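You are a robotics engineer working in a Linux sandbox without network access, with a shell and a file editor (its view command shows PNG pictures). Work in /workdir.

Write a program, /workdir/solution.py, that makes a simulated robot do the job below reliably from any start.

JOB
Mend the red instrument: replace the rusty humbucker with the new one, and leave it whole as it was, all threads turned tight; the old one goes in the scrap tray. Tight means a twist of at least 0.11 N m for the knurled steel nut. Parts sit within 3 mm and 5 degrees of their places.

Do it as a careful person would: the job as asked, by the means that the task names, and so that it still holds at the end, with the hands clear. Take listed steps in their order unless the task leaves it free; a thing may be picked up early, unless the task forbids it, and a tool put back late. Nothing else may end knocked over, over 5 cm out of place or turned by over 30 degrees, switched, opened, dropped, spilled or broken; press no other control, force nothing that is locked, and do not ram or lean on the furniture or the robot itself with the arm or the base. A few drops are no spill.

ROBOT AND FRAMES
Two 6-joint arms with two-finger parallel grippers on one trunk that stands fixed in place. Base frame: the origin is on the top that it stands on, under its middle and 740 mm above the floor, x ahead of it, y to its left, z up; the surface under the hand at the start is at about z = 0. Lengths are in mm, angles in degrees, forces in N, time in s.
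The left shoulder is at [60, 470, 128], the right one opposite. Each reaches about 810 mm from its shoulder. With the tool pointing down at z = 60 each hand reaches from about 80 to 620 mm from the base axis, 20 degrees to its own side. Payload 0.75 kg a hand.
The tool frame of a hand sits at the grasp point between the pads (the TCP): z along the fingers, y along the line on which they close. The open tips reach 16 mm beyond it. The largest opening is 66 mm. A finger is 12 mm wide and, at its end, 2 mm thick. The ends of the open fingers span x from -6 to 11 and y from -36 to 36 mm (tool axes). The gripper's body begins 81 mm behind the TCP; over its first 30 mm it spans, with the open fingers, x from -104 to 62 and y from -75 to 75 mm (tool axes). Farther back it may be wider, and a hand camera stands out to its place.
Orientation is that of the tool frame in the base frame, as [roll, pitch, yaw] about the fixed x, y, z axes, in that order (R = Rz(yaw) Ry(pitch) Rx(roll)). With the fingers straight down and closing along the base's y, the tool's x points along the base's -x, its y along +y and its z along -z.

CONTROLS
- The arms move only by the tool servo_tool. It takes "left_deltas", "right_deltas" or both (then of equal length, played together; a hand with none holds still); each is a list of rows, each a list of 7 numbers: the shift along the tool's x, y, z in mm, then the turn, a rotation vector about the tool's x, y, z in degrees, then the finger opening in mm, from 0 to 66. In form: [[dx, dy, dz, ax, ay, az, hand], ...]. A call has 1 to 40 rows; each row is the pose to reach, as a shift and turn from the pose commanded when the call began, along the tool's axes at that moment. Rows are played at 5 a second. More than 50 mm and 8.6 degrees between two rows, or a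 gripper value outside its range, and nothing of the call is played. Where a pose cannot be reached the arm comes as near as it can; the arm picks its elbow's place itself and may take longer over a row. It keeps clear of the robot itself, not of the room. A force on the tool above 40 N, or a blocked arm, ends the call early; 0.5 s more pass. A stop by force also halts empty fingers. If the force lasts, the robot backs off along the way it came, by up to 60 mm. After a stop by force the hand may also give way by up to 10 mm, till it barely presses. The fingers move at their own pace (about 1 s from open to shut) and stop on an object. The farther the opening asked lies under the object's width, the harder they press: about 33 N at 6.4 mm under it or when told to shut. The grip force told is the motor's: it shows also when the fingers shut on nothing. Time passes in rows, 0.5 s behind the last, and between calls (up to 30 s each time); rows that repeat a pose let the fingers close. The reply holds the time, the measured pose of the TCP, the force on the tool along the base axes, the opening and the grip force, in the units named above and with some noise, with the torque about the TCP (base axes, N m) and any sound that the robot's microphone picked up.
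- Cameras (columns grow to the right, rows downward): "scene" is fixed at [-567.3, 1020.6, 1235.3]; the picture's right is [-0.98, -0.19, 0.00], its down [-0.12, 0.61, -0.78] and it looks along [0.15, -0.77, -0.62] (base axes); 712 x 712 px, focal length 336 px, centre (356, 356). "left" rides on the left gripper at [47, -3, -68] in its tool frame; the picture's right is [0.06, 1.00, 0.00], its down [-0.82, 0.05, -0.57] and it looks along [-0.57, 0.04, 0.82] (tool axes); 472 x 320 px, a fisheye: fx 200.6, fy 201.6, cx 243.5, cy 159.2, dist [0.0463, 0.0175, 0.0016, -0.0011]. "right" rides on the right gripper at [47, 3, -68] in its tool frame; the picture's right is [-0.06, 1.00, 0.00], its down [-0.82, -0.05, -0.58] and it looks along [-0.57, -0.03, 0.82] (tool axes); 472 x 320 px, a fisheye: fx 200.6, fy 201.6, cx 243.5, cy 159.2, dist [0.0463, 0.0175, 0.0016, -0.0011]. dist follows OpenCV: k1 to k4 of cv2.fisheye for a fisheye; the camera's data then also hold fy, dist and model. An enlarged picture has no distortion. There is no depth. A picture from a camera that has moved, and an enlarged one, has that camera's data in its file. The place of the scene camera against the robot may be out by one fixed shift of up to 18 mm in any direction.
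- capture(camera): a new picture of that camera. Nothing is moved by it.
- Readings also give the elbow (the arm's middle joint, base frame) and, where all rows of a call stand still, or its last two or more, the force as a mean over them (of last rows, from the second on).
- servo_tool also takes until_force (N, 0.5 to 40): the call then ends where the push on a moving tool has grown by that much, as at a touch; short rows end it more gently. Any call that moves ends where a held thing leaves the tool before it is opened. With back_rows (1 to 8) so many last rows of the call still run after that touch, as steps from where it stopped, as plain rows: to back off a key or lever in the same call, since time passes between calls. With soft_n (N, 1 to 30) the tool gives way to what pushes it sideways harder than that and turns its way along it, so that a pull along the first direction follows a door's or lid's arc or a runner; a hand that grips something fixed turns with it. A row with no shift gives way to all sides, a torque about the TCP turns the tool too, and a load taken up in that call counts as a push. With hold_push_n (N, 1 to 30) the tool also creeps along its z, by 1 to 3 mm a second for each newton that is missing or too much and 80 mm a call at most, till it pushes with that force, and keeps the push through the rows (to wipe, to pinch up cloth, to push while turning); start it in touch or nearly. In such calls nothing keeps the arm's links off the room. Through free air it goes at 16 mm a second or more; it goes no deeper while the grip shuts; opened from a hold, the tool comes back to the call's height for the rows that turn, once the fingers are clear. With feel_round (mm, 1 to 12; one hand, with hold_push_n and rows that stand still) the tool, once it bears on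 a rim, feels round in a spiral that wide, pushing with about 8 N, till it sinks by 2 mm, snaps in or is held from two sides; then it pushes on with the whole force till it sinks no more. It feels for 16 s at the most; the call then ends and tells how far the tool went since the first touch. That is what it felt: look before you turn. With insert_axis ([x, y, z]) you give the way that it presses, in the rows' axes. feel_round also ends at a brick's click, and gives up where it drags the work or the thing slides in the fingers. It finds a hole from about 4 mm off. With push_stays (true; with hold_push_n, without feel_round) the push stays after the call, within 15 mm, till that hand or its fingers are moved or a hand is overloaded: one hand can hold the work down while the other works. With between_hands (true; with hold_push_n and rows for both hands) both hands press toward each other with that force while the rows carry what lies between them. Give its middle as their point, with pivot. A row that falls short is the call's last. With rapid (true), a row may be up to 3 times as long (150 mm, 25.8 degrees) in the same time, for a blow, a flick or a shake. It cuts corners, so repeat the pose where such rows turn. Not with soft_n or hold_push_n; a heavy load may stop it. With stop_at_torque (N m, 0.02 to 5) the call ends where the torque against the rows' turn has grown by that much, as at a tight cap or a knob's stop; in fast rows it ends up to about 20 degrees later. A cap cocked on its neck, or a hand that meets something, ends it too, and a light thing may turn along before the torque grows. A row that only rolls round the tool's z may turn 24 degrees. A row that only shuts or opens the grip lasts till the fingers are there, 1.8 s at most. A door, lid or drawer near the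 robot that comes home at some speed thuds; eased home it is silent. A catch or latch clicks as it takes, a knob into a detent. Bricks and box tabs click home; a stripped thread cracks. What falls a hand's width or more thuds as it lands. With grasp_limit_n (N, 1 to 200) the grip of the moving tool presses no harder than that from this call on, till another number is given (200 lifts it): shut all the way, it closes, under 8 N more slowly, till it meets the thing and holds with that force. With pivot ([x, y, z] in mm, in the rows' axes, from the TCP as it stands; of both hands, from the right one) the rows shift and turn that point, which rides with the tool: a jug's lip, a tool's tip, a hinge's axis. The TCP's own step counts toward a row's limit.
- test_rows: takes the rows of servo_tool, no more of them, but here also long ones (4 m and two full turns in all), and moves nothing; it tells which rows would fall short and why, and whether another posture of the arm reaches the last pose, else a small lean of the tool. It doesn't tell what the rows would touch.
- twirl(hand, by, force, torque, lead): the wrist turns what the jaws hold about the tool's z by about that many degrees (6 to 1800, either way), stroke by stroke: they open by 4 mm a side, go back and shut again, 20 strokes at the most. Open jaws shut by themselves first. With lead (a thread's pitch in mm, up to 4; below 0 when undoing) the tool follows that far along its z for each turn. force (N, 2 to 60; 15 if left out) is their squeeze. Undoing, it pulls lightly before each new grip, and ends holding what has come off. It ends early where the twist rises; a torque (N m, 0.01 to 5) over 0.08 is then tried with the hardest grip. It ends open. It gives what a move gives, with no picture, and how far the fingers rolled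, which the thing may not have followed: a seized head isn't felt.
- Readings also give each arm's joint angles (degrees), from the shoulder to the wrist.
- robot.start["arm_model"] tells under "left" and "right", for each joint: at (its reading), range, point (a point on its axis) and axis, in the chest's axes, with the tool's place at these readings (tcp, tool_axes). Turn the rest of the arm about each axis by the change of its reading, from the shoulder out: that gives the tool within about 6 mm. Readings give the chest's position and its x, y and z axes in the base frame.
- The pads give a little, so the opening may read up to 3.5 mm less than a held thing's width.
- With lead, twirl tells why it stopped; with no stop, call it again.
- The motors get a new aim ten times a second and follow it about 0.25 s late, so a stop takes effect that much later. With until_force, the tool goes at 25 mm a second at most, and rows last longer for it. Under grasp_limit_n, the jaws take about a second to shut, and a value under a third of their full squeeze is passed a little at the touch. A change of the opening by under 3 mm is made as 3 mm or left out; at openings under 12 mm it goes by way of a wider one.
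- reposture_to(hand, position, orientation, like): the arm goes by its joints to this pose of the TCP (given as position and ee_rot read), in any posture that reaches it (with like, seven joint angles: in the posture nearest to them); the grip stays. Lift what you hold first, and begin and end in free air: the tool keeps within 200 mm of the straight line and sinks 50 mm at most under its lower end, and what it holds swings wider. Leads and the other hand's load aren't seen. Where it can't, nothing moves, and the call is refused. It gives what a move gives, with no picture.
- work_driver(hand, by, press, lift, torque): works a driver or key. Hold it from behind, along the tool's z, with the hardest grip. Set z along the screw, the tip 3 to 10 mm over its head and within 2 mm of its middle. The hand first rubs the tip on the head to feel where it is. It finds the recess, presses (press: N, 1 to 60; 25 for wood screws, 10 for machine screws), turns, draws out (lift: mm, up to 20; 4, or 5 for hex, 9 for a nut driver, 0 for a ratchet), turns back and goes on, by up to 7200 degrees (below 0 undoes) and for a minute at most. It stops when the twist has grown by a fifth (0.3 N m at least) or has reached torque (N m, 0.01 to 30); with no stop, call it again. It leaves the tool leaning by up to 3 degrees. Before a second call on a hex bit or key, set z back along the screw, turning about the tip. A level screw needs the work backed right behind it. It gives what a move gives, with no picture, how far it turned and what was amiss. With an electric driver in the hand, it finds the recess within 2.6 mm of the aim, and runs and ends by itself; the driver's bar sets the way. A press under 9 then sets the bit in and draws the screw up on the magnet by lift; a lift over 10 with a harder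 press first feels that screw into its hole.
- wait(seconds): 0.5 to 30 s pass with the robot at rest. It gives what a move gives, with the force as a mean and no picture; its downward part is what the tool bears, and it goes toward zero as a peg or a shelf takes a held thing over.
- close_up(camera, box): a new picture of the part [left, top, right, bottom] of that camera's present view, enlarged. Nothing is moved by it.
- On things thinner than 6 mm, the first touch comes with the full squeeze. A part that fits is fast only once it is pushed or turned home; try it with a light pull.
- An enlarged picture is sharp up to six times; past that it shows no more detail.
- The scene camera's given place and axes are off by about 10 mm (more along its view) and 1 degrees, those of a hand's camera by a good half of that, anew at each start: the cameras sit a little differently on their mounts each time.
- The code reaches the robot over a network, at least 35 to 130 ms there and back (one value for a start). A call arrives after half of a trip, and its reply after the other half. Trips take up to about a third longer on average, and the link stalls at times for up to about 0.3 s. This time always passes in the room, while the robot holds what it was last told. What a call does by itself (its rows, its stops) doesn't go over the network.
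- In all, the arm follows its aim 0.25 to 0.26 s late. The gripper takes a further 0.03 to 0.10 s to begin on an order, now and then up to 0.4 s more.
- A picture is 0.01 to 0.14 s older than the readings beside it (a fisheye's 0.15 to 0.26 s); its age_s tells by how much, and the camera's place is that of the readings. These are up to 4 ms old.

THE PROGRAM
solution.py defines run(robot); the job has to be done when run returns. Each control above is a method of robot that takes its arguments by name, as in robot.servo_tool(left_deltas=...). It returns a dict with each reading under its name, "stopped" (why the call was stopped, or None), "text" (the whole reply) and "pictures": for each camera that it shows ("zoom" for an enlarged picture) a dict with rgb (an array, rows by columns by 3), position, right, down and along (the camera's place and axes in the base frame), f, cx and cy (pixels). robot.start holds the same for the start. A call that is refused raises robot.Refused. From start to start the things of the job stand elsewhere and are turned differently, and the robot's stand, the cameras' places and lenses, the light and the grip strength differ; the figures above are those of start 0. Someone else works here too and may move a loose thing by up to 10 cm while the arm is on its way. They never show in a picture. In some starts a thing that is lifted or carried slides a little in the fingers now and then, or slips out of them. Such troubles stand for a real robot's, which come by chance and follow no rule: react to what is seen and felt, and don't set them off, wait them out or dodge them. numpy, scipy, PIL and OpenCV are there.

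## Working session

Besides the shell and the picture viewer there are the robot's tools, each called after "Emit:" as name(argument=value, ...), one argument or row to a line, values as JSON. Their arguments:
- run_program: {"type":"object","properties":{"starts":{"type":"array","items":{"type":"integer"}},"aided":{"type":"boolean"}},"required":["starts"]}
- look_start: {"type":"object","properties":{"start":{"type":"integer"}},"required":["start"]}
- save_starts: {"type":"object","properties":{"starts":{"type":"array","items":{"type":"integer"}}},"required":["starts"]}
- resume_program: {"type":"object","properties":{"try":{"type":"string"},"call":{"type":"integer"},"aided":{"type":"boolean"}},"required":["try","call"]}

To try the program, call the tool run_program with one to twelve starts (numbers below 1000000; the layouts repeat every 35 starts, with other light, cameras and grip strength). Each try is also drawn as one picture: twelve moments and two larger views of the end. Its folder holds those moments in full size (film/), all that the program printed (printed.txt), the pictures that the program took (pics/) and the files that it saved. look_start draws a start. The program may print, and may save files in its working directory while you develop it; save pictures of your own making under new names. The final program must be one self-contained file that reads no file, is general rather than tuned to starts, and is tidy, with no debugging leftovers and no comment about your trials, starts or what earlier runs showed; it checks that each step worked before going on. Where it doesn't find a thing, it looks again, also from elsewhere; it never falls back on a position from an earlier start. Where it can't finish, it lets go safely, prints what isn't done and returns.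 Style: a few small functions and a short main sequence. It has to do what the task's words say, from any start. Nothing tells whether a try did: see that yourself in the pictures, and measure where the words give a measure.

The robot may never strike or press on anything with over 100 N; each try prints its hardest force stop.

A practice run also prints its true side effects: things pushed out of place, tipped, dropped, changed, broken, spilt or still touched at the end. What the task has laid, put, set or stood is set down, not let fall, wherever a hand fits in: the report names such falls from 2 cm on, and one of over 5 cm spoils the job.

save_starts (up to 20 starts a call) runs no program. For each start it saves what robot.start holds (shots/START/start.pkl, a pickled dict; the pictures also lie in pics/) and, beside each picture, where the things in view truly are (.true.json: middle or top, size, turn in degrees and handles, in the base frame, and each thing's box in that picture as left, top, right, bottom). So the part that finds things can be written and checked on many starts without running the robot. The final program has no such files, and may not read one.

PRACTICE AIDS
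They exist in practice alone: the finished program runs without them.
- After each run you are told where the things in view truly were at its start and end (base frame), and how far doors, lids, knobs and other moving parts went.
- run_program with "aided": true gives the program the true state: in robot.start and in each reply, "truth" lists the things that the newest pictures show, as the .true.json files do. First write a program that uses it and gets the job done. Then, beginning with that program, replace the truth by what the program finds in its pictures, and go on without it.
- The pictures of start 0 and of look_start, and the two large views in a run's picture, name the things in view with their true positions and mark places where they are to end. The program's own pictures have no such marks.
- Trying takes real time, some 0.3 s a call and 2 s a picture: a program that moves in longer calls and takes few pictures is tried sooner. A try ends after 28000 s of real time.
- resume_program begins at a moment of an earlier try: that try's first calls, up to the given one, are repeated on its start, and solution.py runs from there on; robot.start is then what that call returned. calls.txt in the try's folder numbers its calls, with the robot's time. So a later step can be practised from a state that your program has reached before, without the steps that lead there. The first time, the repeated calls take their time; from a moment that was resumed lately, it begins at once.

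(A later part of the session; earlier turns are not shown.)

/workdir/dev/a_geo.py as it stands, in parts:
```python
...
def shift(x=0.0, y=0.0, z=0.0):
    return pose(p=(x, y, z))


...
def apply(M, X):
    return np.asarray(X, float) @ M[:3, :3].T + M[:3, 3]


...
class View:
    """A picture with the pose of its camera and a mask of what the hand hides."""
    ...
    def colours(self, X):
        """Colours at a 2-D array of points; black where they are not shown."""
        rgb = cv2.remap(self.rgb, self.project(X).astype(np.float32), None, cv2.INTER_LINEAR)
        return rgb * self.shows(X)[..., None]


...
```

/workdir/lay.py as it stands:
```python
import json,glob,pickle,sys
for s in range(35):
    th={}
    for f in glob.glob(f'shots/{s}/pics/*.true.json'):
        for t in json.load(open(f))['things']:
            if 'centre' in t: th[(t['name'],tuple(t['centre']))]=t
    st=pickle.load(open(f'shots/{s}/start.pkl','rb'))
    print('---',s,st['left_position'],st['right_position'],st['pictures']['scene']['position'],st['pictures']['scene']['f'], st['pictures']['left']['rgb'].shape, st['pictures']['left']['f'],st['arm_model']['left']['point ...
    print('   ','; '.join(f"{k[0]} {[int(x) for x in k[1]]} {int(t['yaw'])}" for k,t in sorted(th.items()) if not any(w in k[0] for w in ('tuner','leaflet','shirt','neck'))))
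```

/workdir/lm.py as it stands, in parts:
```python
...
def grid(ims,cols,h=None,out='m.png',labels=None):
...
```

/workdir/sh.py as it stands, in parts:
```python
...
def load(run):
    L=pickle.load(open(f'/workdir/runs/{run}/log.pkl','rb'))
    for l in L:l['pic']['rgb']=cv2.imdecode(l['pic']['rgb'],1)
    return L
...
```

```bash
cd /workdir && cat dev/b_hand.py dev/c_model.py
```

```text
# ---------------------------------------------------------------- the hands

TIP = 16.0                                          # fingertips beyond the TCP
FINGER = np.array([[11.74, 10.53, -4], [7.7, 1.47, 16.6], [7.84, -0.06, 16],
                   [-1.97, -0.12, 15.9], [-9.25, 1.9, -4]])   # as the hand's camera sees it
PLAY = np.array([0.11, 0.78, 0.42, 0.15, 0.22, 0.17])  # how far friction holds each joint back
JOINTS = [0, 1, 3, 4, 5, 6]


def finger_lines(gap):
    line = FINGER + (0, gap / 2, 0)
    return line, (line * (1, -1, 1))[::-1]


def fingers_model(eye, view):
    return [(*polyline(line, 0.8, closed=False, trim=0.6), dark_tone) for line in finger_lines(view.gap)]


class Hand:
    """One arm. Its pose is the reading, corrected by what its camera saw last."""

    def __init__(self, robot, side):
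        self.robot, self.side = robot, side
        start = robot.start
        arm = start["arm_model"][side]
        chest = pose(np.array(start["chest axes"]).T, start["chest position"])
        self.rest = np.array(arm["at"])[JOINTS]
        self.limits = np.array(arm["range"])[JOINTS]
        self.pivots = apply(chest, arm["point"])[JOINTS]
        self.axes = unit(np.array(arm["axis"])[JOINTS]) @ chest[:3, :3].T
        self.tool = chest @ pose(Rotation.from_matrix(np.array(arm["tool_axes"]).T).as_matrix(), arm["tcp"])
        self.note(start)
        self.lens = start["pictures"][side]
        self.mount = inv(self.read) @ camera_pose(self.lens)   # the camera as the robot reports it
        self.eye = self.mount                                  # the camera as it really sits
        self.error = np.zeros(6)                               # true pose minus reading
        self.doubt = 1.0                                       # 0 just after a fix, 1 with none
        self.aim = self.read                                   # the pose commanded last
        self.sag = np.array([0, -0.3, 0, 0, 0, 0.0])           # how far weight holds each joint back
        self.opening = 66.0

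    def note(self, reply):
        get = lambda name: reply[f"{self.side}_{name}"]
        self.reply = reply
        self.read = pose(Rotation.from_euler("xyz", get("ee_rot"), degrees=True).as_matrix(), get("position"))
        self.joints = np.array(get("joint angles"))[JOINTS]
        self.gap = get("finger_gap")

    @property
    def pose(self):
        return moved(self.read, self.error)

    def reading_for(self, goal):
        return pose(spin(*-self.error[3:])[:3, :3] @ goal[:3, :3], goal[:3, 3] - self.error[:3])

    def forward(self, q):
        """Tool pose and Jacobian at the joint angles q."""
        M, axes, pivots = np.eye(4), [], []
        for axis, pivot, angle in zip(self.axes, self.pivots, q - self.rest):
            axes.append(M[:3, :3] @ axis)
            pivots.append(apply(M, pivot))
            M = M @ nudge(np.r_[0, 0, 0, axis * angle], pivot)
        M = M @ self.tool
        return M, np.r_[np.radians(np.cross(axes, M[:3, 3] - pivots)).T, np.transpose(axes)]

    def solve(self, read, q=None):
        """Joint angles that give this reading, or None where it is out of reach."""
        q = np.array(self.joints if q is None else q, float)
        for _ in range(40):
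            M, J = self.forward(q)
            step = np.linalg.lstsq(J, offset(M, read), rcond=1e-6)[0]
            q += step / max(1, abs(step).max() / 12)
            if abs(step).max() < 1e-3:
                q[5] = wrap(q[5])
                return q if ((q > self.limits[:, 0] + 1) & (q < self.limits[:, 1] - 1)).all() else None
        return None

    def play(self, aims, opening=None, **options):
        """Command these poses, one a row."""
        self.opening = self.opening if opening is None else opening
        rows = [[*M[:3, 3], *rotvec(M), self.opening] for M in inv(self.aim) @ np.array(aims)]
        before = self.read
        self.note(self.robot.servo_tool(**{f"{self.side}_deltas": np.array(rows).tolist()}, **options))
        self.aim = self.read if "now the measured one" in self.reply["text"] else aims[-1]
        way = offset(before, self.read)
        self.doubt = min(1.0, self.doubt + norm(way[:3]) / 300 + norm(way[3:]) / 900)
        if "out of reach" in self.reply["text"]:
            raise Failed(f"the {self.side} hand cannot get to its goal")

    def limber(self):
        """In free air: pin down the commanded pose, and learn how far each joint sags."""
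        get = lambda name: self.reply[f"{self.side}_{name}"]
        self.aim, q, lags = self.read, self.solve(self.read), []
        self.note(self.robot.reposture_to(hand=self.side, position=get("position"), orientation=get("ee_rot"),
                                          like=get("joint angles")))
        for sense in (1, -1, 1, -1):
            self.play([self.forward(q + sense * k * (2 * PLAY + 1) * (1, -1, 1, 1, 1, 1))[0] for k in (0, 0.5, 1, 1)])
            lags.append(self.solve(self.aim) - self.solve(self.read))
        self.sag = np.mean(lags, 0)

    def strain(self):
        """The joint angles, and how far the command pulls at each joint beyond its weight."""
        q, aimed = self.solve(self.read), self.solve(self.aim)
        return (self.joints, 0 * PLAY) if q is None or aimed is None else (q, aimed - q - self.sag)

    def relaxed(self):
        """A command that holds the arm where it is, with no joint about to slip."""
        q, strain = self.strain()
        return self.forward(q + self.sag + strain.clip(-0.3 * PLAY, 0.3 * PLAY))[0]

    def move(self, goal, opening=None, pace=30.0, free=True, insist=False, **options):
        """One straight move, with each joint's friction allowed for."""
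        target = self.reading_for(goal)
        way = offset(self.read, target)
        (q0, strain), q1 = self.strain(), self.solve(target)
        near = self.solve(moved(target, -way * min(1, 8 / (norm(way) + 1e-9))), q1)
        if q1 is None or near is None:
            raise Failed(f"the {self.side} hand cannot reach {goal[:3, 3].round()}")
        if abs(q1[5] - q0[5]) > 120:
            self.roll(q1[5])
            return self.move(goal, opening, pace, free, **options)
        sense = np.sign(q1 - near) * (abs(q1 - near) > PLAY / 4)
        lead = np.where(sense, sense * np.clip(sense * strain * insist, PLAY, 1.6 * PLAY),
                        strain.clip(-0.3 * PLAY, 0.3 * PLAY))
        end = self.forward(q1 + self.sag + lead)[0]
        first = moved(self.read, offset(target, end)) if norm(way[:3]) < 60 else self.aim
        way = offset(first, end)
        n = int(np.ceil(max(norm(way[:3]) / pace, norm(way[3:]) / 6, 1)))
        aims = [moved(first, way * min(k / n, 1)) for k in range(1, n + 2)]
        for k in range(0, len(aims), 40):
            self.play(aims[k:k + 40], opening, **options)
            if self.reply["stopped"]:
                return offset(self.pose, goal)
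        q = self.strain()[0]
        self.sag += 0.3 * free * (sense * (q - q0) > 2 * PLAY) * np.clip(q1 - q, -PLAY, PLAY)
        return offset(self.pose, goal)

    def reach(self, goal, opening=None, pace=30.0, within=(0.7, 1.5), tries=12):
        """Move, and correct until the fingertips lie within (sideways, height) of the goal."""
        self.move(goal, opening, pace)
        for _ in range(tries):
            miss = offset(self.pose @ shift(z=TIP), goal @ shift(z=TIP))
            if norm(miss[:2]) < within[0] and abs(miss[2]) < within[1]:
                return True
            J = self.forward(self.joints)[1]
            J_tips = J + np.r_[np.radians(np.cross(J[3:].T, TIP * self.pose[:3, 2])).T, 0 * J[3:]]
            across = abs(unit(J[:3, 0]) @ miss[:3])
            used = np.ones(6)
            if norm(miss) < 5:                      # joints move in jerks: leave alone those that are right
                used[1] = abs(np.linalg.solve(J_tips, miss)[1]) > 0.4
                if across < 0.5 * within[0]:
                    used[[0, 3, 5]] = 0
                elif norm(miss[:2]) ** 2 - across ** 2 < (0.5 * within[0]) ** 2 and abs(miss[2]) < within[1]:
                    used[[1, 2, 4]] = 0
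            weights = np.array([1, 1, 1, 0.3, 0.3, 0.3])
            dq = np.linalg.lstsq(J_tips * used * weights[:, None], miss * weights, rcond=1e-6)[0]
            self.move(moved(self.pose, J @ dq), pace=pace, insist=True)
        return False

    def grip(self, opening, **options):
        self.play([self.relaxed()] * 2, opening, **options)
        return self.gap

    def roll(self, to, rise=0.0, pace=23.0, **options):
        """Turn the last joint alone to this angle."""
        by, start = self.joints[5] - to, self.relaxed()
        n = max(int(np.ceil(abs(by) / pace)), 1)
        self.play([start @ shift(z=-rise * k / n) @ spin(z=by * k / n) for k in range(n + 1)], **options)

    def look(self, points=None, margin=12):
        """A sharp picture of these points, or the whole fisheye picture."""
        if points is None:
            pic = self.robot.capture(camera=self.side)["pictures"][self.side]
        else:
            uv = pixels(self.lens, apply(inv(self.pose @ self.eye), points))
            size = np.array(self.lens["rgb"].shape[1::-1])
            middle = np.array([self.lens["cx"], self.lens["cy"]])
            low = np.clip(uv.min(0) - margin, np.maximum(middle - (135, 160), 0), size - 40)
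            high = np.clip(uv.max(0) + margin, low + 30, np.minimum(middle + (135, 110), size))
            pic = self.robot.close_up(camera=self.side, box=[int(v) for v in (*low, *high)])["pictures"]["zoom"]
        view = View(pic, self.pose @ self.eye)
        view.gap = self.gap
        for line in finger_lines(self.gap):
            roots = line[[0, -1]] + 2.2 * (line[[0, -1]] - line[[1, -2]])
            view.hide(apply(self.pose, np.r_[line, roots]))
        return view

    def calibrate(self):
        """Find how the camera really sits, from the fingers at two openings."""
        views = []
        for opening in (24.0, 66.0):
            self.grip(opening)
            views.append(self.look(apply(self.pose, np.concatenate(finger_lines(self.gap))), 30))
            views[-1].camera = self.mount
            views[-1].hidden[:] = 0
        M, share = fit(views, fingers_model, np.eye(4), self.mount[:3, 3], (6, 5, 6, 0.5, 0.5, 0.5), 80)
        self.eye = inv(M) @ self.mount
        return share > 0.6

    def fix(self, model, M, points):
        """Correct the hand's pose by a picture of a model that is known to stand at M."""
        view = self.look(apply(M, points))
        sigma = np.r_[[1 + 9 * self.doubt] * 3, [0.4 + 4 * self.doubt] * 3]
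        seen, share = fit([view], model, M, self.pose[:3, 3], sigma, 12 + 60 * self.doubt)
        if share > 0.6:
            self.error = offset(self.read, M @ inv(seen) @ self.pose)
            self.doubt = 0.0
        return share > 0.6


# ---------------------------------------------------------------- the instrument
# Its frame has the origin on the bench under the humbucker, x toward the thumb
# rest and y toward the neck pocket.

PLATE_TOP = 52.0
PLATE = at_height([
    (92.47, -24.3), (93.43, -20.49), (93.03, -8.72), (90.6, 12.72), (88.74, 22.36), (88.1, 24.22), (87.08, 25.9), (85.83, 27.43), (84.14, 28.46), (78.86, 31.05), (75.14, 32.3), (65.72, 35.05), (54.19, 37.39), (44.4, 38.02), (22.82, 38.3), (-14.47, 38.37), (-35.97, 40.27), (-37.91, 40.64), (-44.76, 44.51), (-45.87, 46.15), (-52.93, 60.17), (-61.22, 86.36), (-67.12, 100.92), (-68.35, 102.46), (-69.78, 103.82), (-71.43, 104.86), (-73.32, 105.35), (-75.29, 105.25), (-81.17, 105.49), (-85.07, 105.07), (-96.65, 102.98), (-100.44, 101.96), (-107.84, 99.32), (-109.41, 98.12), (-111.98, 95.15), (-113.48, 91.52), (-117.38, 80.42), (-122.93, 59.56), (-126.38, 44.25), (-127.44, 34.5), (-127.47, 14.88), (-126.69, -14.54), (-125.68, -30.21), (-124.72, -34.02), (-123.98, -35.85), (-119.47, -39.67), (-113.97, -41.79), (-110.24, -43.02), (-100.57, -44.66), (-88.8, -45.15), (-49.56, -45.47), (15.19, -45.52), (54.43, -44.92), (66.15, -43.72), (68.03, -43.15), (77.03, -39.22), (78.68, -38.16), (86.17, -31.81), (87.58, -30.44), (91.44, -25.99)], PLATE_TOP)
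POSTS = np.array([(-89.0, 78.0), (-96.0, 28.0), (-100.0, -20.0)])
PLATE_EDGES = (*polyline(PLATE, 2.0), cream_tone)


def plate_model(eye, view):
    return [PLATE_EDGES]
```

```bash
cd /workdir && cat dev/z_debug.py dev/t3.py build.sh res.py sh.py top.py lm.py pl.py
```

```text
# ---------------------------------------------------------------- DEV ONLY
import pickle, base64, types, copy
np.set_printoptions(precision=2, suppress=True, linewidth=200)
LOG = []
_fit, _move, _look = fit, Hand.move, Hand.look
def fit(views, model, M, pivot, sigma, reach, **k):
    out = _fit(views, model, M, pivot, sigma, reach, **k)
    d = out[0] @ inv(M); pv = np.asarray(pivot, float)
    print(f'   fit {getattr(model, "__name__", "?")} #{[getattr(v, "id", -1) for v in views]} share {out[1]:.2f} d', apply(d, pv) - pv, rotvec(d))
    for v in views:
        if hasattr(v, 'id') and v.id < len(LOG):
            LOG[v.id]['fits'].append(dict(name=getattr(model, '__name__', '?'), M0=M, M=out[0], share=out[1], camera=v.camera, pivot=pv, sigma=sigma, reach=reach, hidden=np.packbits(v.hidden),
                                          edges=[apply(out[0], e[0]) for e in model(apply(inv(out[0]), v.camera[:3, 3]), v)]))
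    return out
def move(self, goal, *a, **k):
    out = _move(self, goal, *a, **k)
    print(f'  {self.side[0]} move {goal[:3, 3].round(1)} miss {out[:3].round(1)} {out[3:].round(1)} F {self.reply[self.side + "_ft_force"]} gap {self.gap} c{CALLS[0]}', extra(self.reply))
    return out
def look(self, *a, **k):
    v = _look(self, *a, **k); v.id = len(LOG)
    LOG.append(dict(side=self.side, pic=v.lens, camera=v.camera, read=self.read, pose=self.pose, eye=self.eye, gap=self.gap, fits=[], tag=TAG[0], truth=LAST[0].get('truth'), joints=self.joints, call=CALLS[0]))
    return v
_rows = Hand.play
def rows(self, *a, **k):
    import sys
    _rows(self, *a, **k); out = self.reply
    if sys._getframe(1).f_code.co_name != 'move':
        print(f'  {self.side[0]} {sys._getframe(1).f_code.co_name} at {self.pose[:3, 3].round(1)} j6 {self.joints[5]} F {out[self.side + "_ft_force"]} T {out[self.side + "_wrist_torque"]} gap {self.gap} c{CALLS[0]}', extra(out))
    return out
Hand.move, Hand.look, Hand.play = move, look, rows
TAG, CALLS, LAST, CHECK = [''], [0], [{}], {}
def tag(t): TAG[0] = t; print('==', t, 'call', CALLS[0])
def extra(reply):
    return ' | '.join(l for l in reply['text'].split('\n') if not l.startswith(("stops so far", 'left_', 'right_', 'chest', 'time_s', 'left joints', 'right joints')))
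def truth(name, near=None):
    T = LAST[0].get('truth') or []; T = T['things'] if isinstance(T, dict) else T
    T = [t for t in T if t['name'] == name and 'centre' in t]
    if near is not None: T = sorted(T, key=lambda t: norm(np.array(t['centre'][:2]) - near[:2]))[:1]
    return [(t['centre'], t['yaw'], t['tilt'], t['foot_top_z']) for t in T]
class Spy:
    def __init__(s, robot): s.__dict__['r'] = robot
    def __getattr__(s, n):
        f = getattr(s.r, n)
        if n in ('start', 'Refused'): return f
        def g(**k):
            CALLS[0] += 1
            LAST[0] = f(**k)
            return LAST[0]
        return g
class P(pickle.Pickler):
    def persistent_id(s, o):
        if isinstance(o, Spy): return 'robot'
        if isinstance(o, np.ndarray) and o.ndim == 3 and o.shape[2] == 3 and o.shape[0] > 100: return ('im',) + o.shape
        if isinstance(o, type) and globals().get(o.__name__) is o: return ('g', o.__name__)
        if isinstance(o, types.FunctionType) and globals().get(o.__name__) is o: return ('g', o.__name__)
def freeze(o):
    import io; b = io.BytesIO(); P(b).dump(o); return b.getvalue()
def thaw(b, robot):
    import io
    class U(pickle.Unpickler):
        def persistent_load(s, p):
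            return robot if p == 'robot' else globals()[p[1]] if p[0] == 'g' else np.zeros(p[1:], np.uint8)
    return U(io.BytesIO(b)).load()
RESUME = None
def run(robot):
    robot = Spy(robot)
    try:
        if RESUME:
            name, CALLS[0], blob = RESUME
            job = thaw(base64.b64decode(blob), robot)
            todo = steps()[[s[0] for s in steps()].index(name):]
        else:
            job, todo = Job(robot), steps()
        for name, step, *args in todo:
            tag(name)
            CHECK[name] = (CALLS[0], freeze(job))
            step(job, *args)
    except Failed as e:
        print('FAILED', TAG[0], e)
    except Exception:
        import traceback; print('FAILED CRASH', TAG[0], traceback.format_exc())
    finally:
        for l in LOG:
            l['pic'] = dict(l['pic']); l['pic']['rgb'] = cv2.imencode('.png', l['pic']['rgb'])[1]
        pickle.dump(LOG, open('log.pkl', 'wb'))
        pickle.dump(CHECK, open('check.pkl', 'wb'))
        print('. ' * 5 + '\n' * 3000)
class Job:
    def __init__(s, robot):
        s.L, s.R = Hand(robot, 'left'), Hand(robot, 'right')
        s.G = shift(366, -13, 0)

SPOTS = [(190, 130), (225, 165), (260, 185), (190, 200), (300, 185)]
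def setup(j):
    L, R, G = j.L, j.R, j.G
    R.move(down((330, -200, 200))); R.limber()
    R.move(down((300, -300, 250)))
    L.move(down((230, 150, 200)))
    print(L.calibrate(), offset(L.mount, L.eye))
    print(R.calibrate(), offset(R.mount, R.eye))
    L.move(down((290, 20, 150))); L.limber()
    L.move(down((335, 10, 165)))
    L.fix(plate_model, G, PLATE)

def park(j, k, h):
    L = j.L
    spot = lambda z: down((*SPOTS[k], z + TIP))
    L.move(spot(100)); L.reach(spot(20), within=(2, 3))
    for z in range(12, -12, -2):
        miss = L.move(spot(z), pace=4, free=False)
        if miss[2] < -3 and L.reply['left_ft_force'][2] > 7: break
    L.look(apply(L.pose, [(0, 0, 10)]), 45)
    j.__dict__.setdefault('parked', {})[k] = (L.pose, L.error)
    L.grip(32); L.move(spot(30)); L.look(apply(spot(0), [(0, 0, 10)]), 45); L.move(spot(100))

def knob(j, k):
    L, G, post = j.L, j.G, POSTS[k]
    at = lambda z: G @ down((*post, z + TIP))
    L.move(at(100), 36); L.fix(plate_model, G, PLATE)
    L.reach(at(86), within=(1, 3)); L.fix(plate_model, G, PLATE)
    L.look(apply(G, [(*post, 70)]), 45)
    L.reach(at(66), pace=6, within=(0.8, 2)); L.grip(0)
    L.move(at(100), pace=4, free=False)
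    L.look(apply(L.pose, [(0, 0, 10)]), 45)
    park(j, k + 3, 4)

def nut(j, k):
    L, G, post = j.L, j.G, POSTS[k]
    at = lambda z, yaw=0: G @ down((*post, z + TIP), yaw)
    L.move(at(100), 28); L.fix(plate_model, G, PLATE)
    L.reach(at(70), within=(1, 3)); L.fix(plate_model, G, PLATE)
    L.look(apply(G, [(*post, 62)]), 40)
    L.reach(at(56), pace=4, within=(1, 2))
    L.look(apply(G, [(*post, 62)]), 40)
    home = L.joints[5]
    for i in range(7):
        L.roll(-165)
        goal = at(54 + min(0.9 * i, 4.6), heading(L.pose))
        miss = offset(L.pose, goal)
        if norm(miss[:2]) > 1.3 or abs(miss[2]) > 1.5: L.reach(goal, pace=4, within=(1, 1.3))
        if not 14 < L.grip(0) < 19: raise Failed('no nut')
        L.roll(165, rise=0.9)
        if i < 6: L.grip(28)
    L.move(shift(z=9) @ L.pose, pace=3, free=False, until_force=12)
    L.move(shift(z=20) @ L.pose, pace=5, free=False, until_force=12)
    L.roll(home)
    L.look(apply(L.pose, [(0, 0, 14)]), 40); print(truth('knurled steel nut', apply(G, (*post, 0))))
    L.fix(plate_model, G, PLATE)
    L.look(apply(G, [(*post, 62)]), 30)
    if not 14 < L.gap < 19: raise Failed('no nut')
    park(j, k, 2)

def survey(j):
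    L, G = j.L, j.G
    for p, yaw, tilt in [((300, 30, 150), 0, 0), ((370, 30, 140), 0, 10), ((330, 60, 130), -60, 0), ((380, 40, 120), -90, 15)]:
        L.move(down(p, yaw) @ spin(y=-tilt))
        L.fix(plate_model, G, PLATE)
        L.look(apply(G, [(59, 0, 60)]), 55)
        L.look(apply(G, [(0, 0, 60)]), 55)
        L.look(apply(G, [(-96, 28, 60)]), 30)
        L.look(apply(G, [(-100, -20, 60)]), 30)

def steps():
    return [('setup', setup), ('knob0', knob, 0), ('knob1', knob, 1), ('nut0', nut, 0), ('nut1', nut, 1), ('nut2', nut, 2), ('survey', survey), ('plate', lambda j: 0)]
#!/bin/bash
cd /workdir; cat dev/a_geo.py dev/b_hand.py dev/c_model.py "$@" > solution.py; python3 -m py_compile solution.py
"""res.py RUN STEP : append resume state to solution.py, print the call number"""
import sys,pickle,base64
C=pickle.load(open(f'/workdir/runs/{sys.argv[1]}/check.pkl','rb'))
if len(sys.argv)<3: print({k:v[0] for k,v in C.items()}); sys.exit()
n,b=C[sys.argv[2]]
open('/workdir/solution.py','a').write(f'\nRESUME = {(sys.argv[2],n,base64.b64encode(b).decode())!r}\n')
print('resume',sys.argv[1],'call',n)
"""show logged views: sh.py RUN id id ... [-c cols] [-H h]"""
import sys,pickle,cv2,numpy as np,argparse
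from lm import grid
exec(open('/workdir/dev/a_geo.py').read())
def load(run):
    L=pickle.load(open(f'/workdir/runs/{run}/log.pkl','rb'))
    for l in L:l['pic']['rgb']=cv2.imdecode(l['pic']['rgb'],1)
    return L
def overlay(l,fits=True):
    im=l['pic']['rgb'].copy()
    for f,col in zip(l['fits'] if fits else [],[(0,255,0),(255,0,255),(0,255,255),(255,128,0)]*5):
        v=View(l['pic'],f['camera'])
        for X in f['edges']:
            for a in v.project(X)[v.shows(X)]: cv2.circle(im,tuple((a*16).round().astype(int)),12,col,-1,cv2.LINE_AA,4)
    return im
if __name__=='__main__':
    p=argparse.ArgumentParser();p.add_argument('run');p.add_argument('ids',nargs='*',type=int);p.add_argument('-c',type=int,default=4);p.add_argument('-H',type=int,default=330);p.add_argument('-n',action='store_true');a=p.parse_args()
    L=load(a.run);ids=a.ids or range(len(L))
    grid([overlay(L[i],not a.n) for i in ids],a.c,a.H,labels=[f'{i} {L[i]["tag"]}' for i in ids])
import pickle,sys,cv2,numpy as np
exec(open('/workdir/dev/a_geo.py').read())
from lm import grid
def ortho(v,z,x0=0,x1=560,y0=-520,y1=380,s=1):
    X,Y=np.meshgrid(np.arange(x1,x0,-s),np.arange(y1,y0,-s),indexing='ij')
    im=v.colours(np.dstack([X,Y,0*X+z])).astype(np.uint8).copy()
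    for x in range(0,600,100):
        for y in range(-500,400,100):
            p=(int((y1-y)/s),int((x1-x)/s)); cv2.drawMarker(im,p,(0,255,0),0,6); 
            if x==100 or y==0: cv2.putText(im,f'{x},{y}',p,0,.3,(0,255,0))
    return im
if __name__=='__main__':
    ims=[]
    for n in sys.argv[1:]:
        s=pickle.load(open(f'shots/{n}/start.pkl','rb'))
        for c in ('left','right'):
            p=s['pictures'][c]; ims.append(ortho(View(p,camera_pose(p)),0,s=1.2))
    grid(ims,2)
import pickle,sys,numpy as np,cv2
def grid(ims,cols,h=None,out='m.png',labels=None):
    if h: ims=[cv2.resize(i,(int(i.shape[1]*h/i.shape[0]),h),interpolation=cv2.INTER_AREA if h<i.shape[0] else cv2.INTER_CUBIC) for i in ims]
    W=max(i.shape[1] for i in ims);H=max(i.shape[0] for i in ims);rows=-(-len(ims)//cols)
    m=np.zeros((H*rows,W*cols,3),np.uint8)
    for k,i in enumerate(ims):
        i=np.ascontiguousarray(i).copy()
        cv2.putText(i,str(labels[k] if labels is not None else k),(3,14),0,.45,(255,255,0),1)
        m[k//cols*H:k//cols*H+i.shape[0],k%cols*W:k%cols*W+i.shape[1]]=i
    cv2.imwrite(out,m[...,::-1])
import numpy as np,cv2
def plot(x,y,W=260,H=200,line=True,title=''):
    im=np.full((H,W,3),255,np.uint8);x=np.asarray(x,float);y=np.asarray(y,float)
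    x0,x1,y0,y1=x.min(),x.max()+1e-9,y.min(),y.max()+1e-9
    f=lambda a,b:(int(5+(a-x0)/(x1-x0)*(W-10)),int(H-12-(b-y0)/(y1-y0)*(H-30)))
    cv2.line(im,f(x0,0),f(x1,0),(200,200,200));cv2.line(im,f(0,y0),f(0,y1),(200,200,200))
    P=[f(a,b) for a,b in zip(x,y)]
    if line: cv2.polylines(im,[np.array(P)],False,(120,120,255))
    for p in P: cv2.circle(im,p,1,(0,0,160),-1)
    cv2.putText(im,f'{title} y {y0:.2f}..{y1:.2f}',(30,12),0,.38,(0,0,0));cv2.putText(im,f'x {x0:.2f}..{x1:.2f}',(30,H-2),0,.35,(0,0,0))
    return im
```

```bash
cd /workdir && python3 sh.py 026_start3 27 28 29 30 31 32 33 34 37 38 39 42 43 44 45 46 -c 4 -H 330 && python3 res.py 026_start3
```

```text
{'nut0': 82, 'nut1': 139, 'nut2': 206, 'survey': 270, 'plate': 294}
```

View /workdir/m.png

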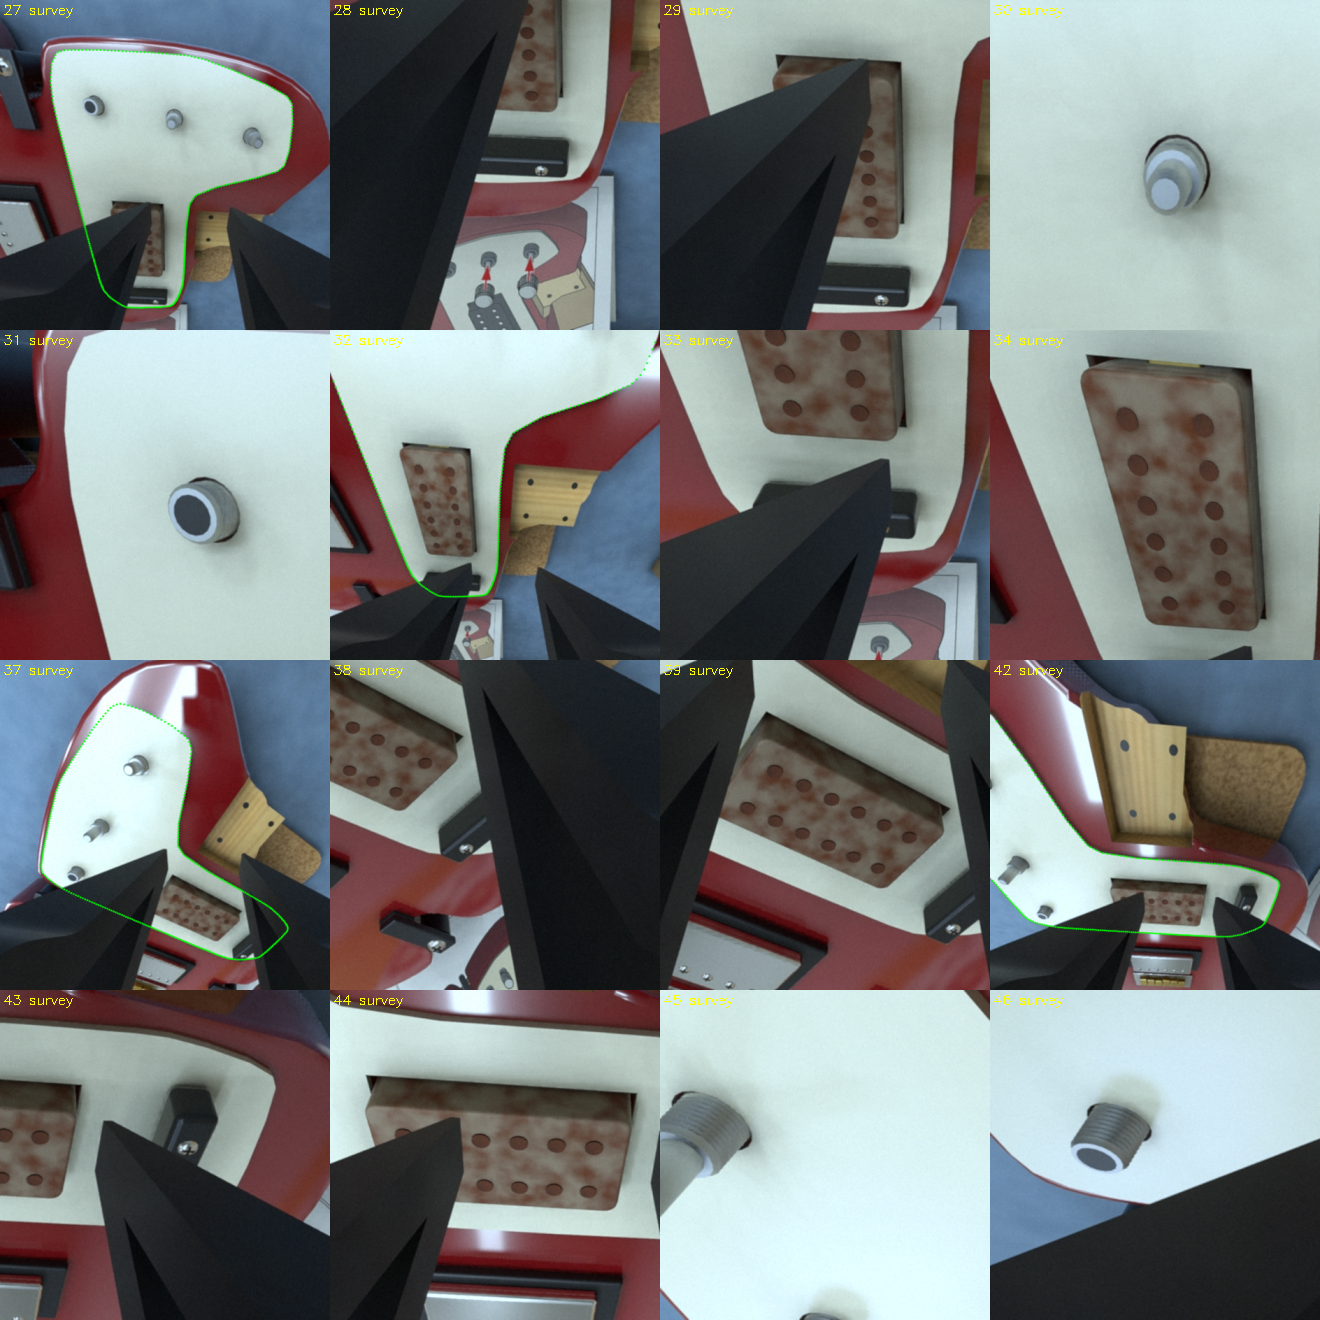

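```bash
cd /workdir && cat > o.py <<'EOF'
"""ortho views in the guitar frame from logged pictures"""
from sh import *
def ortho(l,z,c,r,s=0.2,G=shift(366,-13,0),cam=None,step=10):
    v=View(l['pic'],l['camera'] if cam is None else cam)
    X,Y=np.meshgrid(np.arange(c[0]+r,c[0]-r,-s),np.arange(c[1]+r,c[1]-r,-s),indexing='ij')
    im=v.colours(apply(G,np.dstack([X,Y,0*X+z]))).astype(np.uint8).copy()
    for x in range(int((c[0]-r)//step*step),int(c[0]+r)+1,step):
        for y in range(int((c[1]-r)//step*step),int(c[1]+r)+1,step):
            p=(int(round((c[1]+r-y)/s)),int(round((c[0]+r-x)/s))); cv2.drawMarker(im,p,(0,255,0),0,5)
        cv2.putText(im,f'{x}',(2,int((c[0]+r-x)/s)+4),0,.35,(255,255,0))
    for y in range(int((c[1]-r)//step*step),int(c[1]+r)+1,step):
        cv2.putText(im,f'{y}',(int((c[1]+r-y)/s)-8,im.shape[0]-4),0,.35,(255,255,0))
    return im
def fixed(l):
    f=l['fits'][-1]
    return f['M0']@inv(f['M'])@f['camera']
EOF
python3 - <<'EOF'
from o import *
L=load('026_start3')
ims=[ortho(L[i],67,(62,0),35,0.17) for i in (28,29,33,38,39,43)]
grid(ims,3)
EOF
```

```text
(no output)
```

View /workdir/m.png

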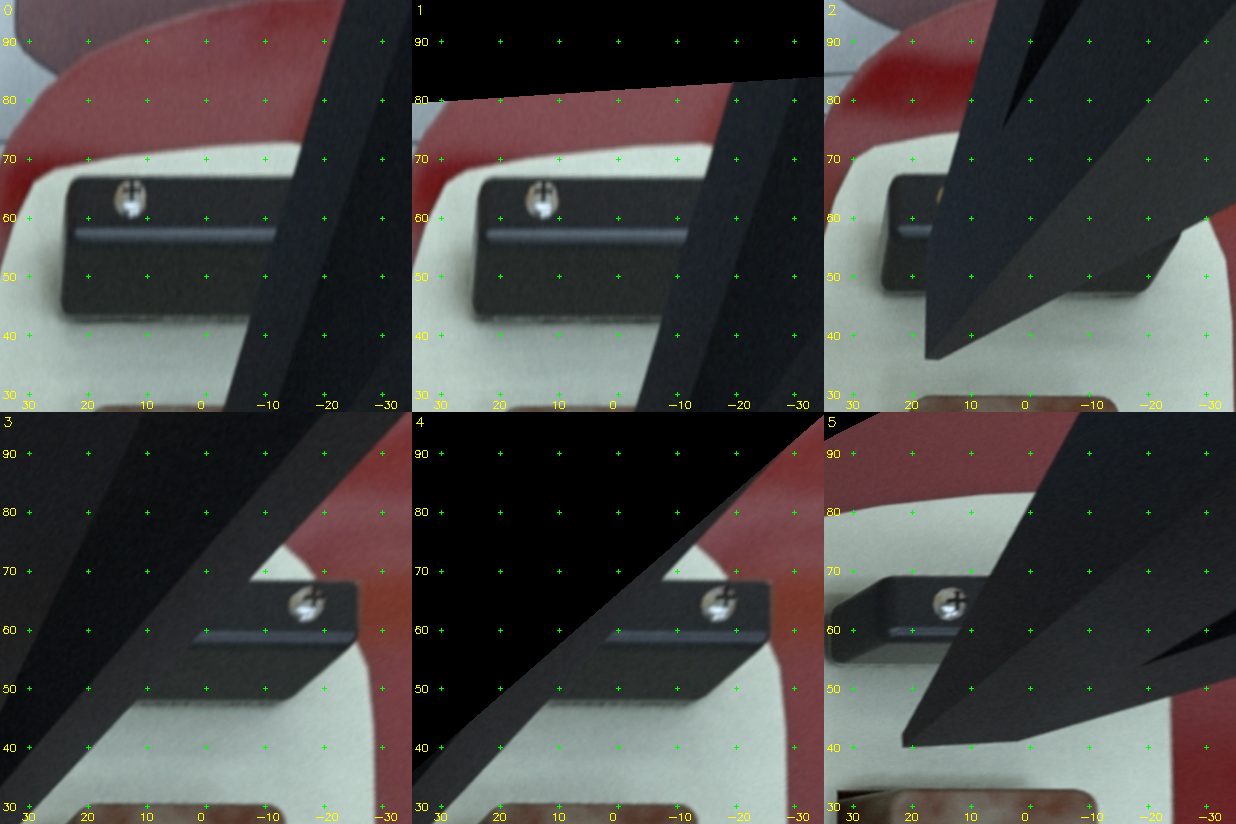

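```bash
cd /workdir && python3 lay.py | cut -c1-200 | head -40; ls shots/3 shots/3/pics; python3 - <<'EOF'
import json
t=json.load(open('/workdir/shots/3/pics/000_scene.true.json'))
for k in (t['things'] if isinstance(t,dict) else t): print({a:b for a,b in k.items() if a not in('box',)})
EOF
```

```text
--- 0 [396.0, 470.5, 235.8] [412.8, -404.9, 242.0] [-567.3 1020.6 1235.3] 336.4 (320, 472, 3) 200.6 [60.0, 470.0, 0.0] [60.0, -470.0, 0.0] [0.1, 0.1, 128.0]
    dome knob [277, 65, 71] -90; knurled steel nut [277, 65, 56] -90; new humbucker [169, -265, 14] 145; rusty humbucker [366, -13, 50] -90; scrap tray [319, -349, 15] -81; scratch plate [349, 17, 58]
--- 1 [286.8, 28.9, 239.6] [336.7, -247.3, 276.5] [-1706.9   665.2   693. ] 348.2 (320, 472, 3) 200.6 [60.0, 470.0, 0.0] [60.0, -470.0, 0.0] [0.3, -0.0, 128.0]
    dome knob [270, 15, 71] -90; dome knob [277, 65, 71] -90; knurled steel nut [266, -33, 56] -90; knurled steel nut [270, 15, 56] -90; knurled steel nut [277, 65, 56] -90; new humbucker [253, -275, 
--- 2 [397.0, 469.6, 304.8] [345.9, -361.0, 311.4] [-1990.5 -2604.   1171.6] 752.3 (320, 472, 3) 200.6 [60.0, 470.0, 0.0] [60.0, -470.0, 0.0] [0.1, 0.0, 127.9]
    dome knob [270, 15, 71] -90; dome knob [277, 65, 71] -90; knurled steel nut [266, -33, 56] -90; knurled steel nut [270, 15, 56] -90; knurled steel nut [277, 65, 56] -90; new humbucker [267, -391, 
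--- 3 [287.1, 21.9, 239.4] [339.1, -243.5, 265.6] [-247.5  505.8 1408.6] 370.8 (320, 472, 3) 200.6 [60.0, 470.0, 0.0] [60.0, -470.0, 0.0] [-0.1, 0.1, 128.1]
    dome knob [270, 15, 71] -90; dome knob [277, 65, 71] -90; knurled steel nut [266, -33, 56] -90; knurled steel nut [270, 15, 56] -90; knurled steel nut [277, 65, 56] -90; new humbucker [237, -276, 
--- 4 [300.5, 470.2, 311.7] [309.0, -282.0, 316.0] [-289.2  862.6 1306.9] 369.2 (320, 472, 3) 200.6 [60.0, 470.0, 0.0] [60.0, -470.0, 0.0] [-0.0, -0.1, 128.0]
    dome knob [270, 15, 71] -90; dome knob [277, 65, 71] -90; knurled steel nut [266, -33, 56] -90; knurled steel nut [270, 15, 56] -90; knurled steel nut [277, 65, 56] -90; new humbucker [174, -270, 
--- 5 [348.9, 48.8, 239.7] [378.9, -386.7, 293.1] [-1464.7   356.2  1483.4] 359.7 (320, 472, 3) 200.6 [60.0, 470.0, 0.0] [60.0, -470.0, 0.0] [-0.0, 0.0, 127.8]
    dome knob [270, 15, 71] -90; dome knob [277, 65, 71] -90; knurled steel nut [266, -33, 56] -90; new humbucker [272, -349, 14] -124; rusty humbucker [366, -13, 50] -90; scrap tray [410, -416, 15] -
--- 6 [397.0, 470.7, 294.6] [321.1, -267.4, 300.5] [-1444.5   882.4  1217.3] 324.3 (320, 472, 3) 200.6 [60.0, 470.0, 0.0] [60.0, -470.0, 0.0] [-0.1, 0.1, 127.9]
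    dome knob [270, 15, 71] -90; dome knob [277, 65, 71] -90; knurled steel nut [266, -33, 56] -90; knurled steel nut [270, 15, 56] -90; knurled steel nut [277, 65, 56] -90; new humbucker [273, -289, 
--- 7 [286.1, 32.6, 240.2] [357.3, -388.7, 295.9] [-1754.3    86.1  1492.4] 364.4 (320, 472, 3) 200.6 [60.0, 470.0, 0.0] [60.0, -470.0, 0.0] [-0.2, 0.1, 127.8]
    dome knob [270, 15, 71] -90; dome knob [277, 65, 71] -90; knurled steel nut [266, -33, 56] -90; knurled steel nut [270, 15, 56] -90; knurled steel nut [277, 65, 56] -90; new humbucker [124, -293, 
--- 8 [286.2, 36.5, 273.9] [350.1, -371.3, 264.1] [-1239.3   869.4  1561.3] 423.9 (320, 472, 3) 200.6 [60.0, 470.0, 0.0] [60.0, -470.0, 0.0] [0.1, -0.1, 128.0]
    dome knob [270, 15, 71] -90; dome knob [277, 65, 71] -90; knurled steel nut [266, -33, 56] -90; knurled steel nut [270, 15, 56] -90; knurled steel nut [277, 65, 56] -90; new humbucker [78, -312, 1
--- 9 [396.9, 469.8, 284.9] [386.9, -399.6, 289.8] [-740.8  984.8 1324.5] 327.3 (320, 472, 3) 200.6 [60.0, 470.0, 0.0] [60.0, -470.0, 0.0] [-0.1, -0.1, 128.0]
    dome knob [270, 15, 71] -90; dome knob [277, 65, 71] -90; knurled steel nut [266, -33, 56] -90; knurled steel nut [270, 15, 56] -90; knurled steel nut [277, 65, 56] -90; new humbucker [193, -332, 
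--- 10 [285.3, 42.1, 277.5] [316.3, -273.7, 306.5] [-742.6  928.5 1557.2] 433.4 (320, 472, 3) 200.6 [60.0, 470.0, 0.0] [60.0, -470.0, 0.0] [-0.1, -0.2, 128.0]
    dome knob [270, 15, 71] -90; dome knob [277, 65, 71] -90; knurled steel nut [266, -33, 56] -90; knurled steel nut [270, 15, 56] -90; knurled steel nut [277, 65, 56] -90; new humbucker [190, -351, 
--- 11 [396.5, 469.6, 269.4] [303.4, -356.6, 275.1] [-355.6  795.7 1499.8] 382.9 (320, 472, 3) 200.6 [60.0, 470.0, 0.0] [60.0, -470.0, 0.0] [0.1, -0.1, 128.0]
    dome knob [270, 15, 71] -90; knurled steel nut [266, -33, 56] -90; knurled steel nut [270, 15, 56] -90; new humbucker [215, -429, 14] 29; rusty humbucker [366, -13, 50] -90; scrap tray [500, -393,
--- 12 [288.7, 13.4, 239.7] [348.1, -306.4, 271.0] [ -691.8 -2606.2  1260. ] 399.7 (320, 472, 3) 200.6 [60.0, 470.0, 0.0] [60.0, -470.0, 0.0] [-0.2, 0.1, 128.0]
    dome knob [270, 15, 71] -90; dome knob [277, 65, 71] -90; knurled steel nut [266, -33, 56] -90; knurled steel nut [270, 15, 56] -90; knurled steel nut [277, 65, 56] -90; new humbucker [214, -368, 
--- 13 [287.4, 24.7, 239.5] [370.6, -310.3, 278.4] [-1436.8   856.7   692.3] 329.5 (320, 472, 3) 200.6 [60.0, 470.0, 0.0] [60.0, -470.0, 0.0] [0.0, 0.1, 128.2]
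    dome knob [270, 15, 71] -90; dome knob [277, 65, 71] -90; knurled steel nut [266, -33, 56] -90; knurled steel nut [270, 15, 56] -90; knurled steel nut [277, 65, 56] -90; new humbucker [294, -349, 
--- 14 [287.6, 20.0, 239.7] [380.9, -272.7, 241.1] [-168.4  479.3 1397. ] 377.5 (320, 472, 3) 200.6 [60.0, 470.0, 0.0] [60.0, -470.0, 0.0] [0.1, -0.0, 128.1]
    dome knob [270, 15, 71] -90; dome knob [277, 65, 71] -90; knurled steel nut [266, -33, 56] -90; knurled steel nut [270, 15, 56] -90; knurled steel nut [277, 65, 56] -90; new humbucker [197, -245, 
--- 15 [287.6, 24.2, 240.2] [282.3, -212.7, 288.8] [-1648.8 -2658.5  1449. ] 669.7 (320, 472, 3) 200.6 [60.0, 470.0, 0.0] [60.0, -470.0, 0.0] [0.1, -0.1, 128.0]
    dome knob [270, 15, 71] -90; dome knob [277, 65, 71] -90; knurled steel nut [266, -33, 56] -90; knurled steel nut [270, 15, 56] -90; knurled steel nut [277, 65, 56] -90; new humbucker [86, -244, 1
--- 16 [287.4, 16.7, 239.6] [285.4, -306.4, 334.7] [-927.6  810.2  964.7] 334.5 (320, 472, 3) 200.6 [60.0, 470.0, 0.0] [60.0, -470.0, 0.0] [0.1, 0.1, 128.1]
    dome knob [270, 15, 71] -90; dome knob [277, 65, 71] -90; knurled steel nut [266, -33, 56] -90; knurled steel nut [270, 15, 56] -90; knurled steel nut [277, 65, 56] -90; new humbucker [286, -292, 
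--- 17 [287.1, 25.5, 239.8] [319.2, -269.9, 242.1] [-536.4  579.3 1481.4] 356.1 (320, 472, 3) 200.6 [60.0, 470.0, 0.0] [60.0, -470.0, 0.0] [-0.1, -0.0, 128.1]
    dome knob [270, 15, 71] -90; dome knob [277, 65, 71] -90; knurled steel nut [266, -33, 56] -90; knurled steel nut [270, 15, 56] -90; knurled steel nut [277, 65, 56] -90; new humbucker [150, -329, 
--- 18 [283.1, 55.1, 271.5] [274.0, -223.0, 322.2] [-1443.4   593.5  1132.7] 342.5 (320, 472, 3) 200.6 [60.0, 470.0, 0.0] [60.0, -470.0, 0.0] [-0.0, 0.1, 128.1]
    dome knob [270, 15, 71] -90; dome knob [277, 65, 71] -90; knurled steel nut [266, -33, 56] -90; knurled steel nut [270, 15, 56] -90; knurled steel nut [277, 65, 56] -90; new humbucker [61, -158, 1
--- 19 [348.7, 53.2, 240.1] [407.1, -372.6, 242.2] [-1086.3   948.5  1482.8] 439.0 (320, 472, 3) 200.6 [60.0, 470.0, 0.0] [60.0, -470.0, 0.0] [0.2, -0.1, 128.0]
    dome knob [270, 15, 71] -90; dome knob [277, 65, 71] -90; knurled steel nut [266, -33, 56] -90; new humbucker [193, -292, 14] -137; rusty humbucker [366, -13, 50] -90; scrap tray [410, -386, 15] -
shots/3:
pics
start.pkl

shots/3/pics:
000_left.json
000_left.png
000_left.true.json
000_right.json
000_right.png
000_right.true.json
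000_scene.json
000_scene.png
000_scene.true.json
{'name': 'new humbucker', 'centre': [237.0, -276.0, 14.0], 'size': [38.0, 86.0, 27.0], 'yaw': 84.0, 'tilt': 0, 'foot_top_z': [0.0, 27.0]}
{'name': 'scratch plate', 'centre': [349.0, 17.0, 58.0], 'size': [151.0, 221.0, 16.0], 'yaw': -90.0, 'tilt': 0, 'foot_top_z': [50.0, 67.0]}
{'name': 'knurled steel nut', 'centre': [277.0, 65.0, 56.0], 'size': [18.0, 17.0, 8.0], 'yaw': -90.0, 'tilt': 0, 'foot_top_z': [52.0, 60.0]}
{'name': 'knurled steel nut', 'centre': [270.0, 15.0, 56.0], 'size': [18.0, 17.0, 8.0], 'yaw': -90.0, 'tilt': 0, 'foot_top_z': [52.0, 60.0]}
{'name': 'knurled steel nut', 'centre': [266.0, -33.0, 56.0], 'size': [18.0, 17.0, 8.0], 'yaw': -90.0, 'tilt': 0, 'foot_top_z': [52.0, 60.0]}
{'name': 'dome knob', 'centre': [277.0, 65.0, 71.0], 'size': [21.0, 20.0, 18.0], 'yaw': -90.0, 'tilt': 0, 'foot_top_z': [62.0, 80.0]}
{'name': 'dome knob', 'centre': [270.0, 15.0, 71.0], 'size': [21.0, 20.0, 18.0], 'yaw': -90.0, 'tilt': 0, 'foot_top_z': [62.0, 80.0]}
{'name': 'rusty humbucker', 'centre': [366.0, -13.0, 50.0], 'size': [38.0, 86.0, 27.0], 'yaw': -90.0, 'tilt': 0, 'foot_top_z': [36.0, 63.0]}
{'name': 'scrap tray', 'top': [375.0, -360.0, 4.0], 'size': [124.0, 124.0], 'yaw': -89.0}
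{'name': 'scrap tray', 'centre': [375.0, -360.0, 15.0], 'size': [130.0, 130.0, 30.0], 'yaw': -89.0, 'tilt': 0, 'foot_top_z': [0.0, 30.0]}
{'name': 'leaflet', 'centre': [620.0, -174.0, 133.0], 'size': [420.0, 193.0, 265.0], 'yaw': -87.0, 'tilt': 0, 'foot_top_z': [0.0, 265.0]}
{'name': 'bass tuner', 'centre': [202.0, 325.0, 28.0], 'size': [78.0, 30.0, 57.0], 'yaw': -92.0, 'tilt': 0, 'foot_top_z': [0.0, 57.0]}
```

```bash
cd /workdir && python3 top.py 3 0
```

```text
(no output)
```

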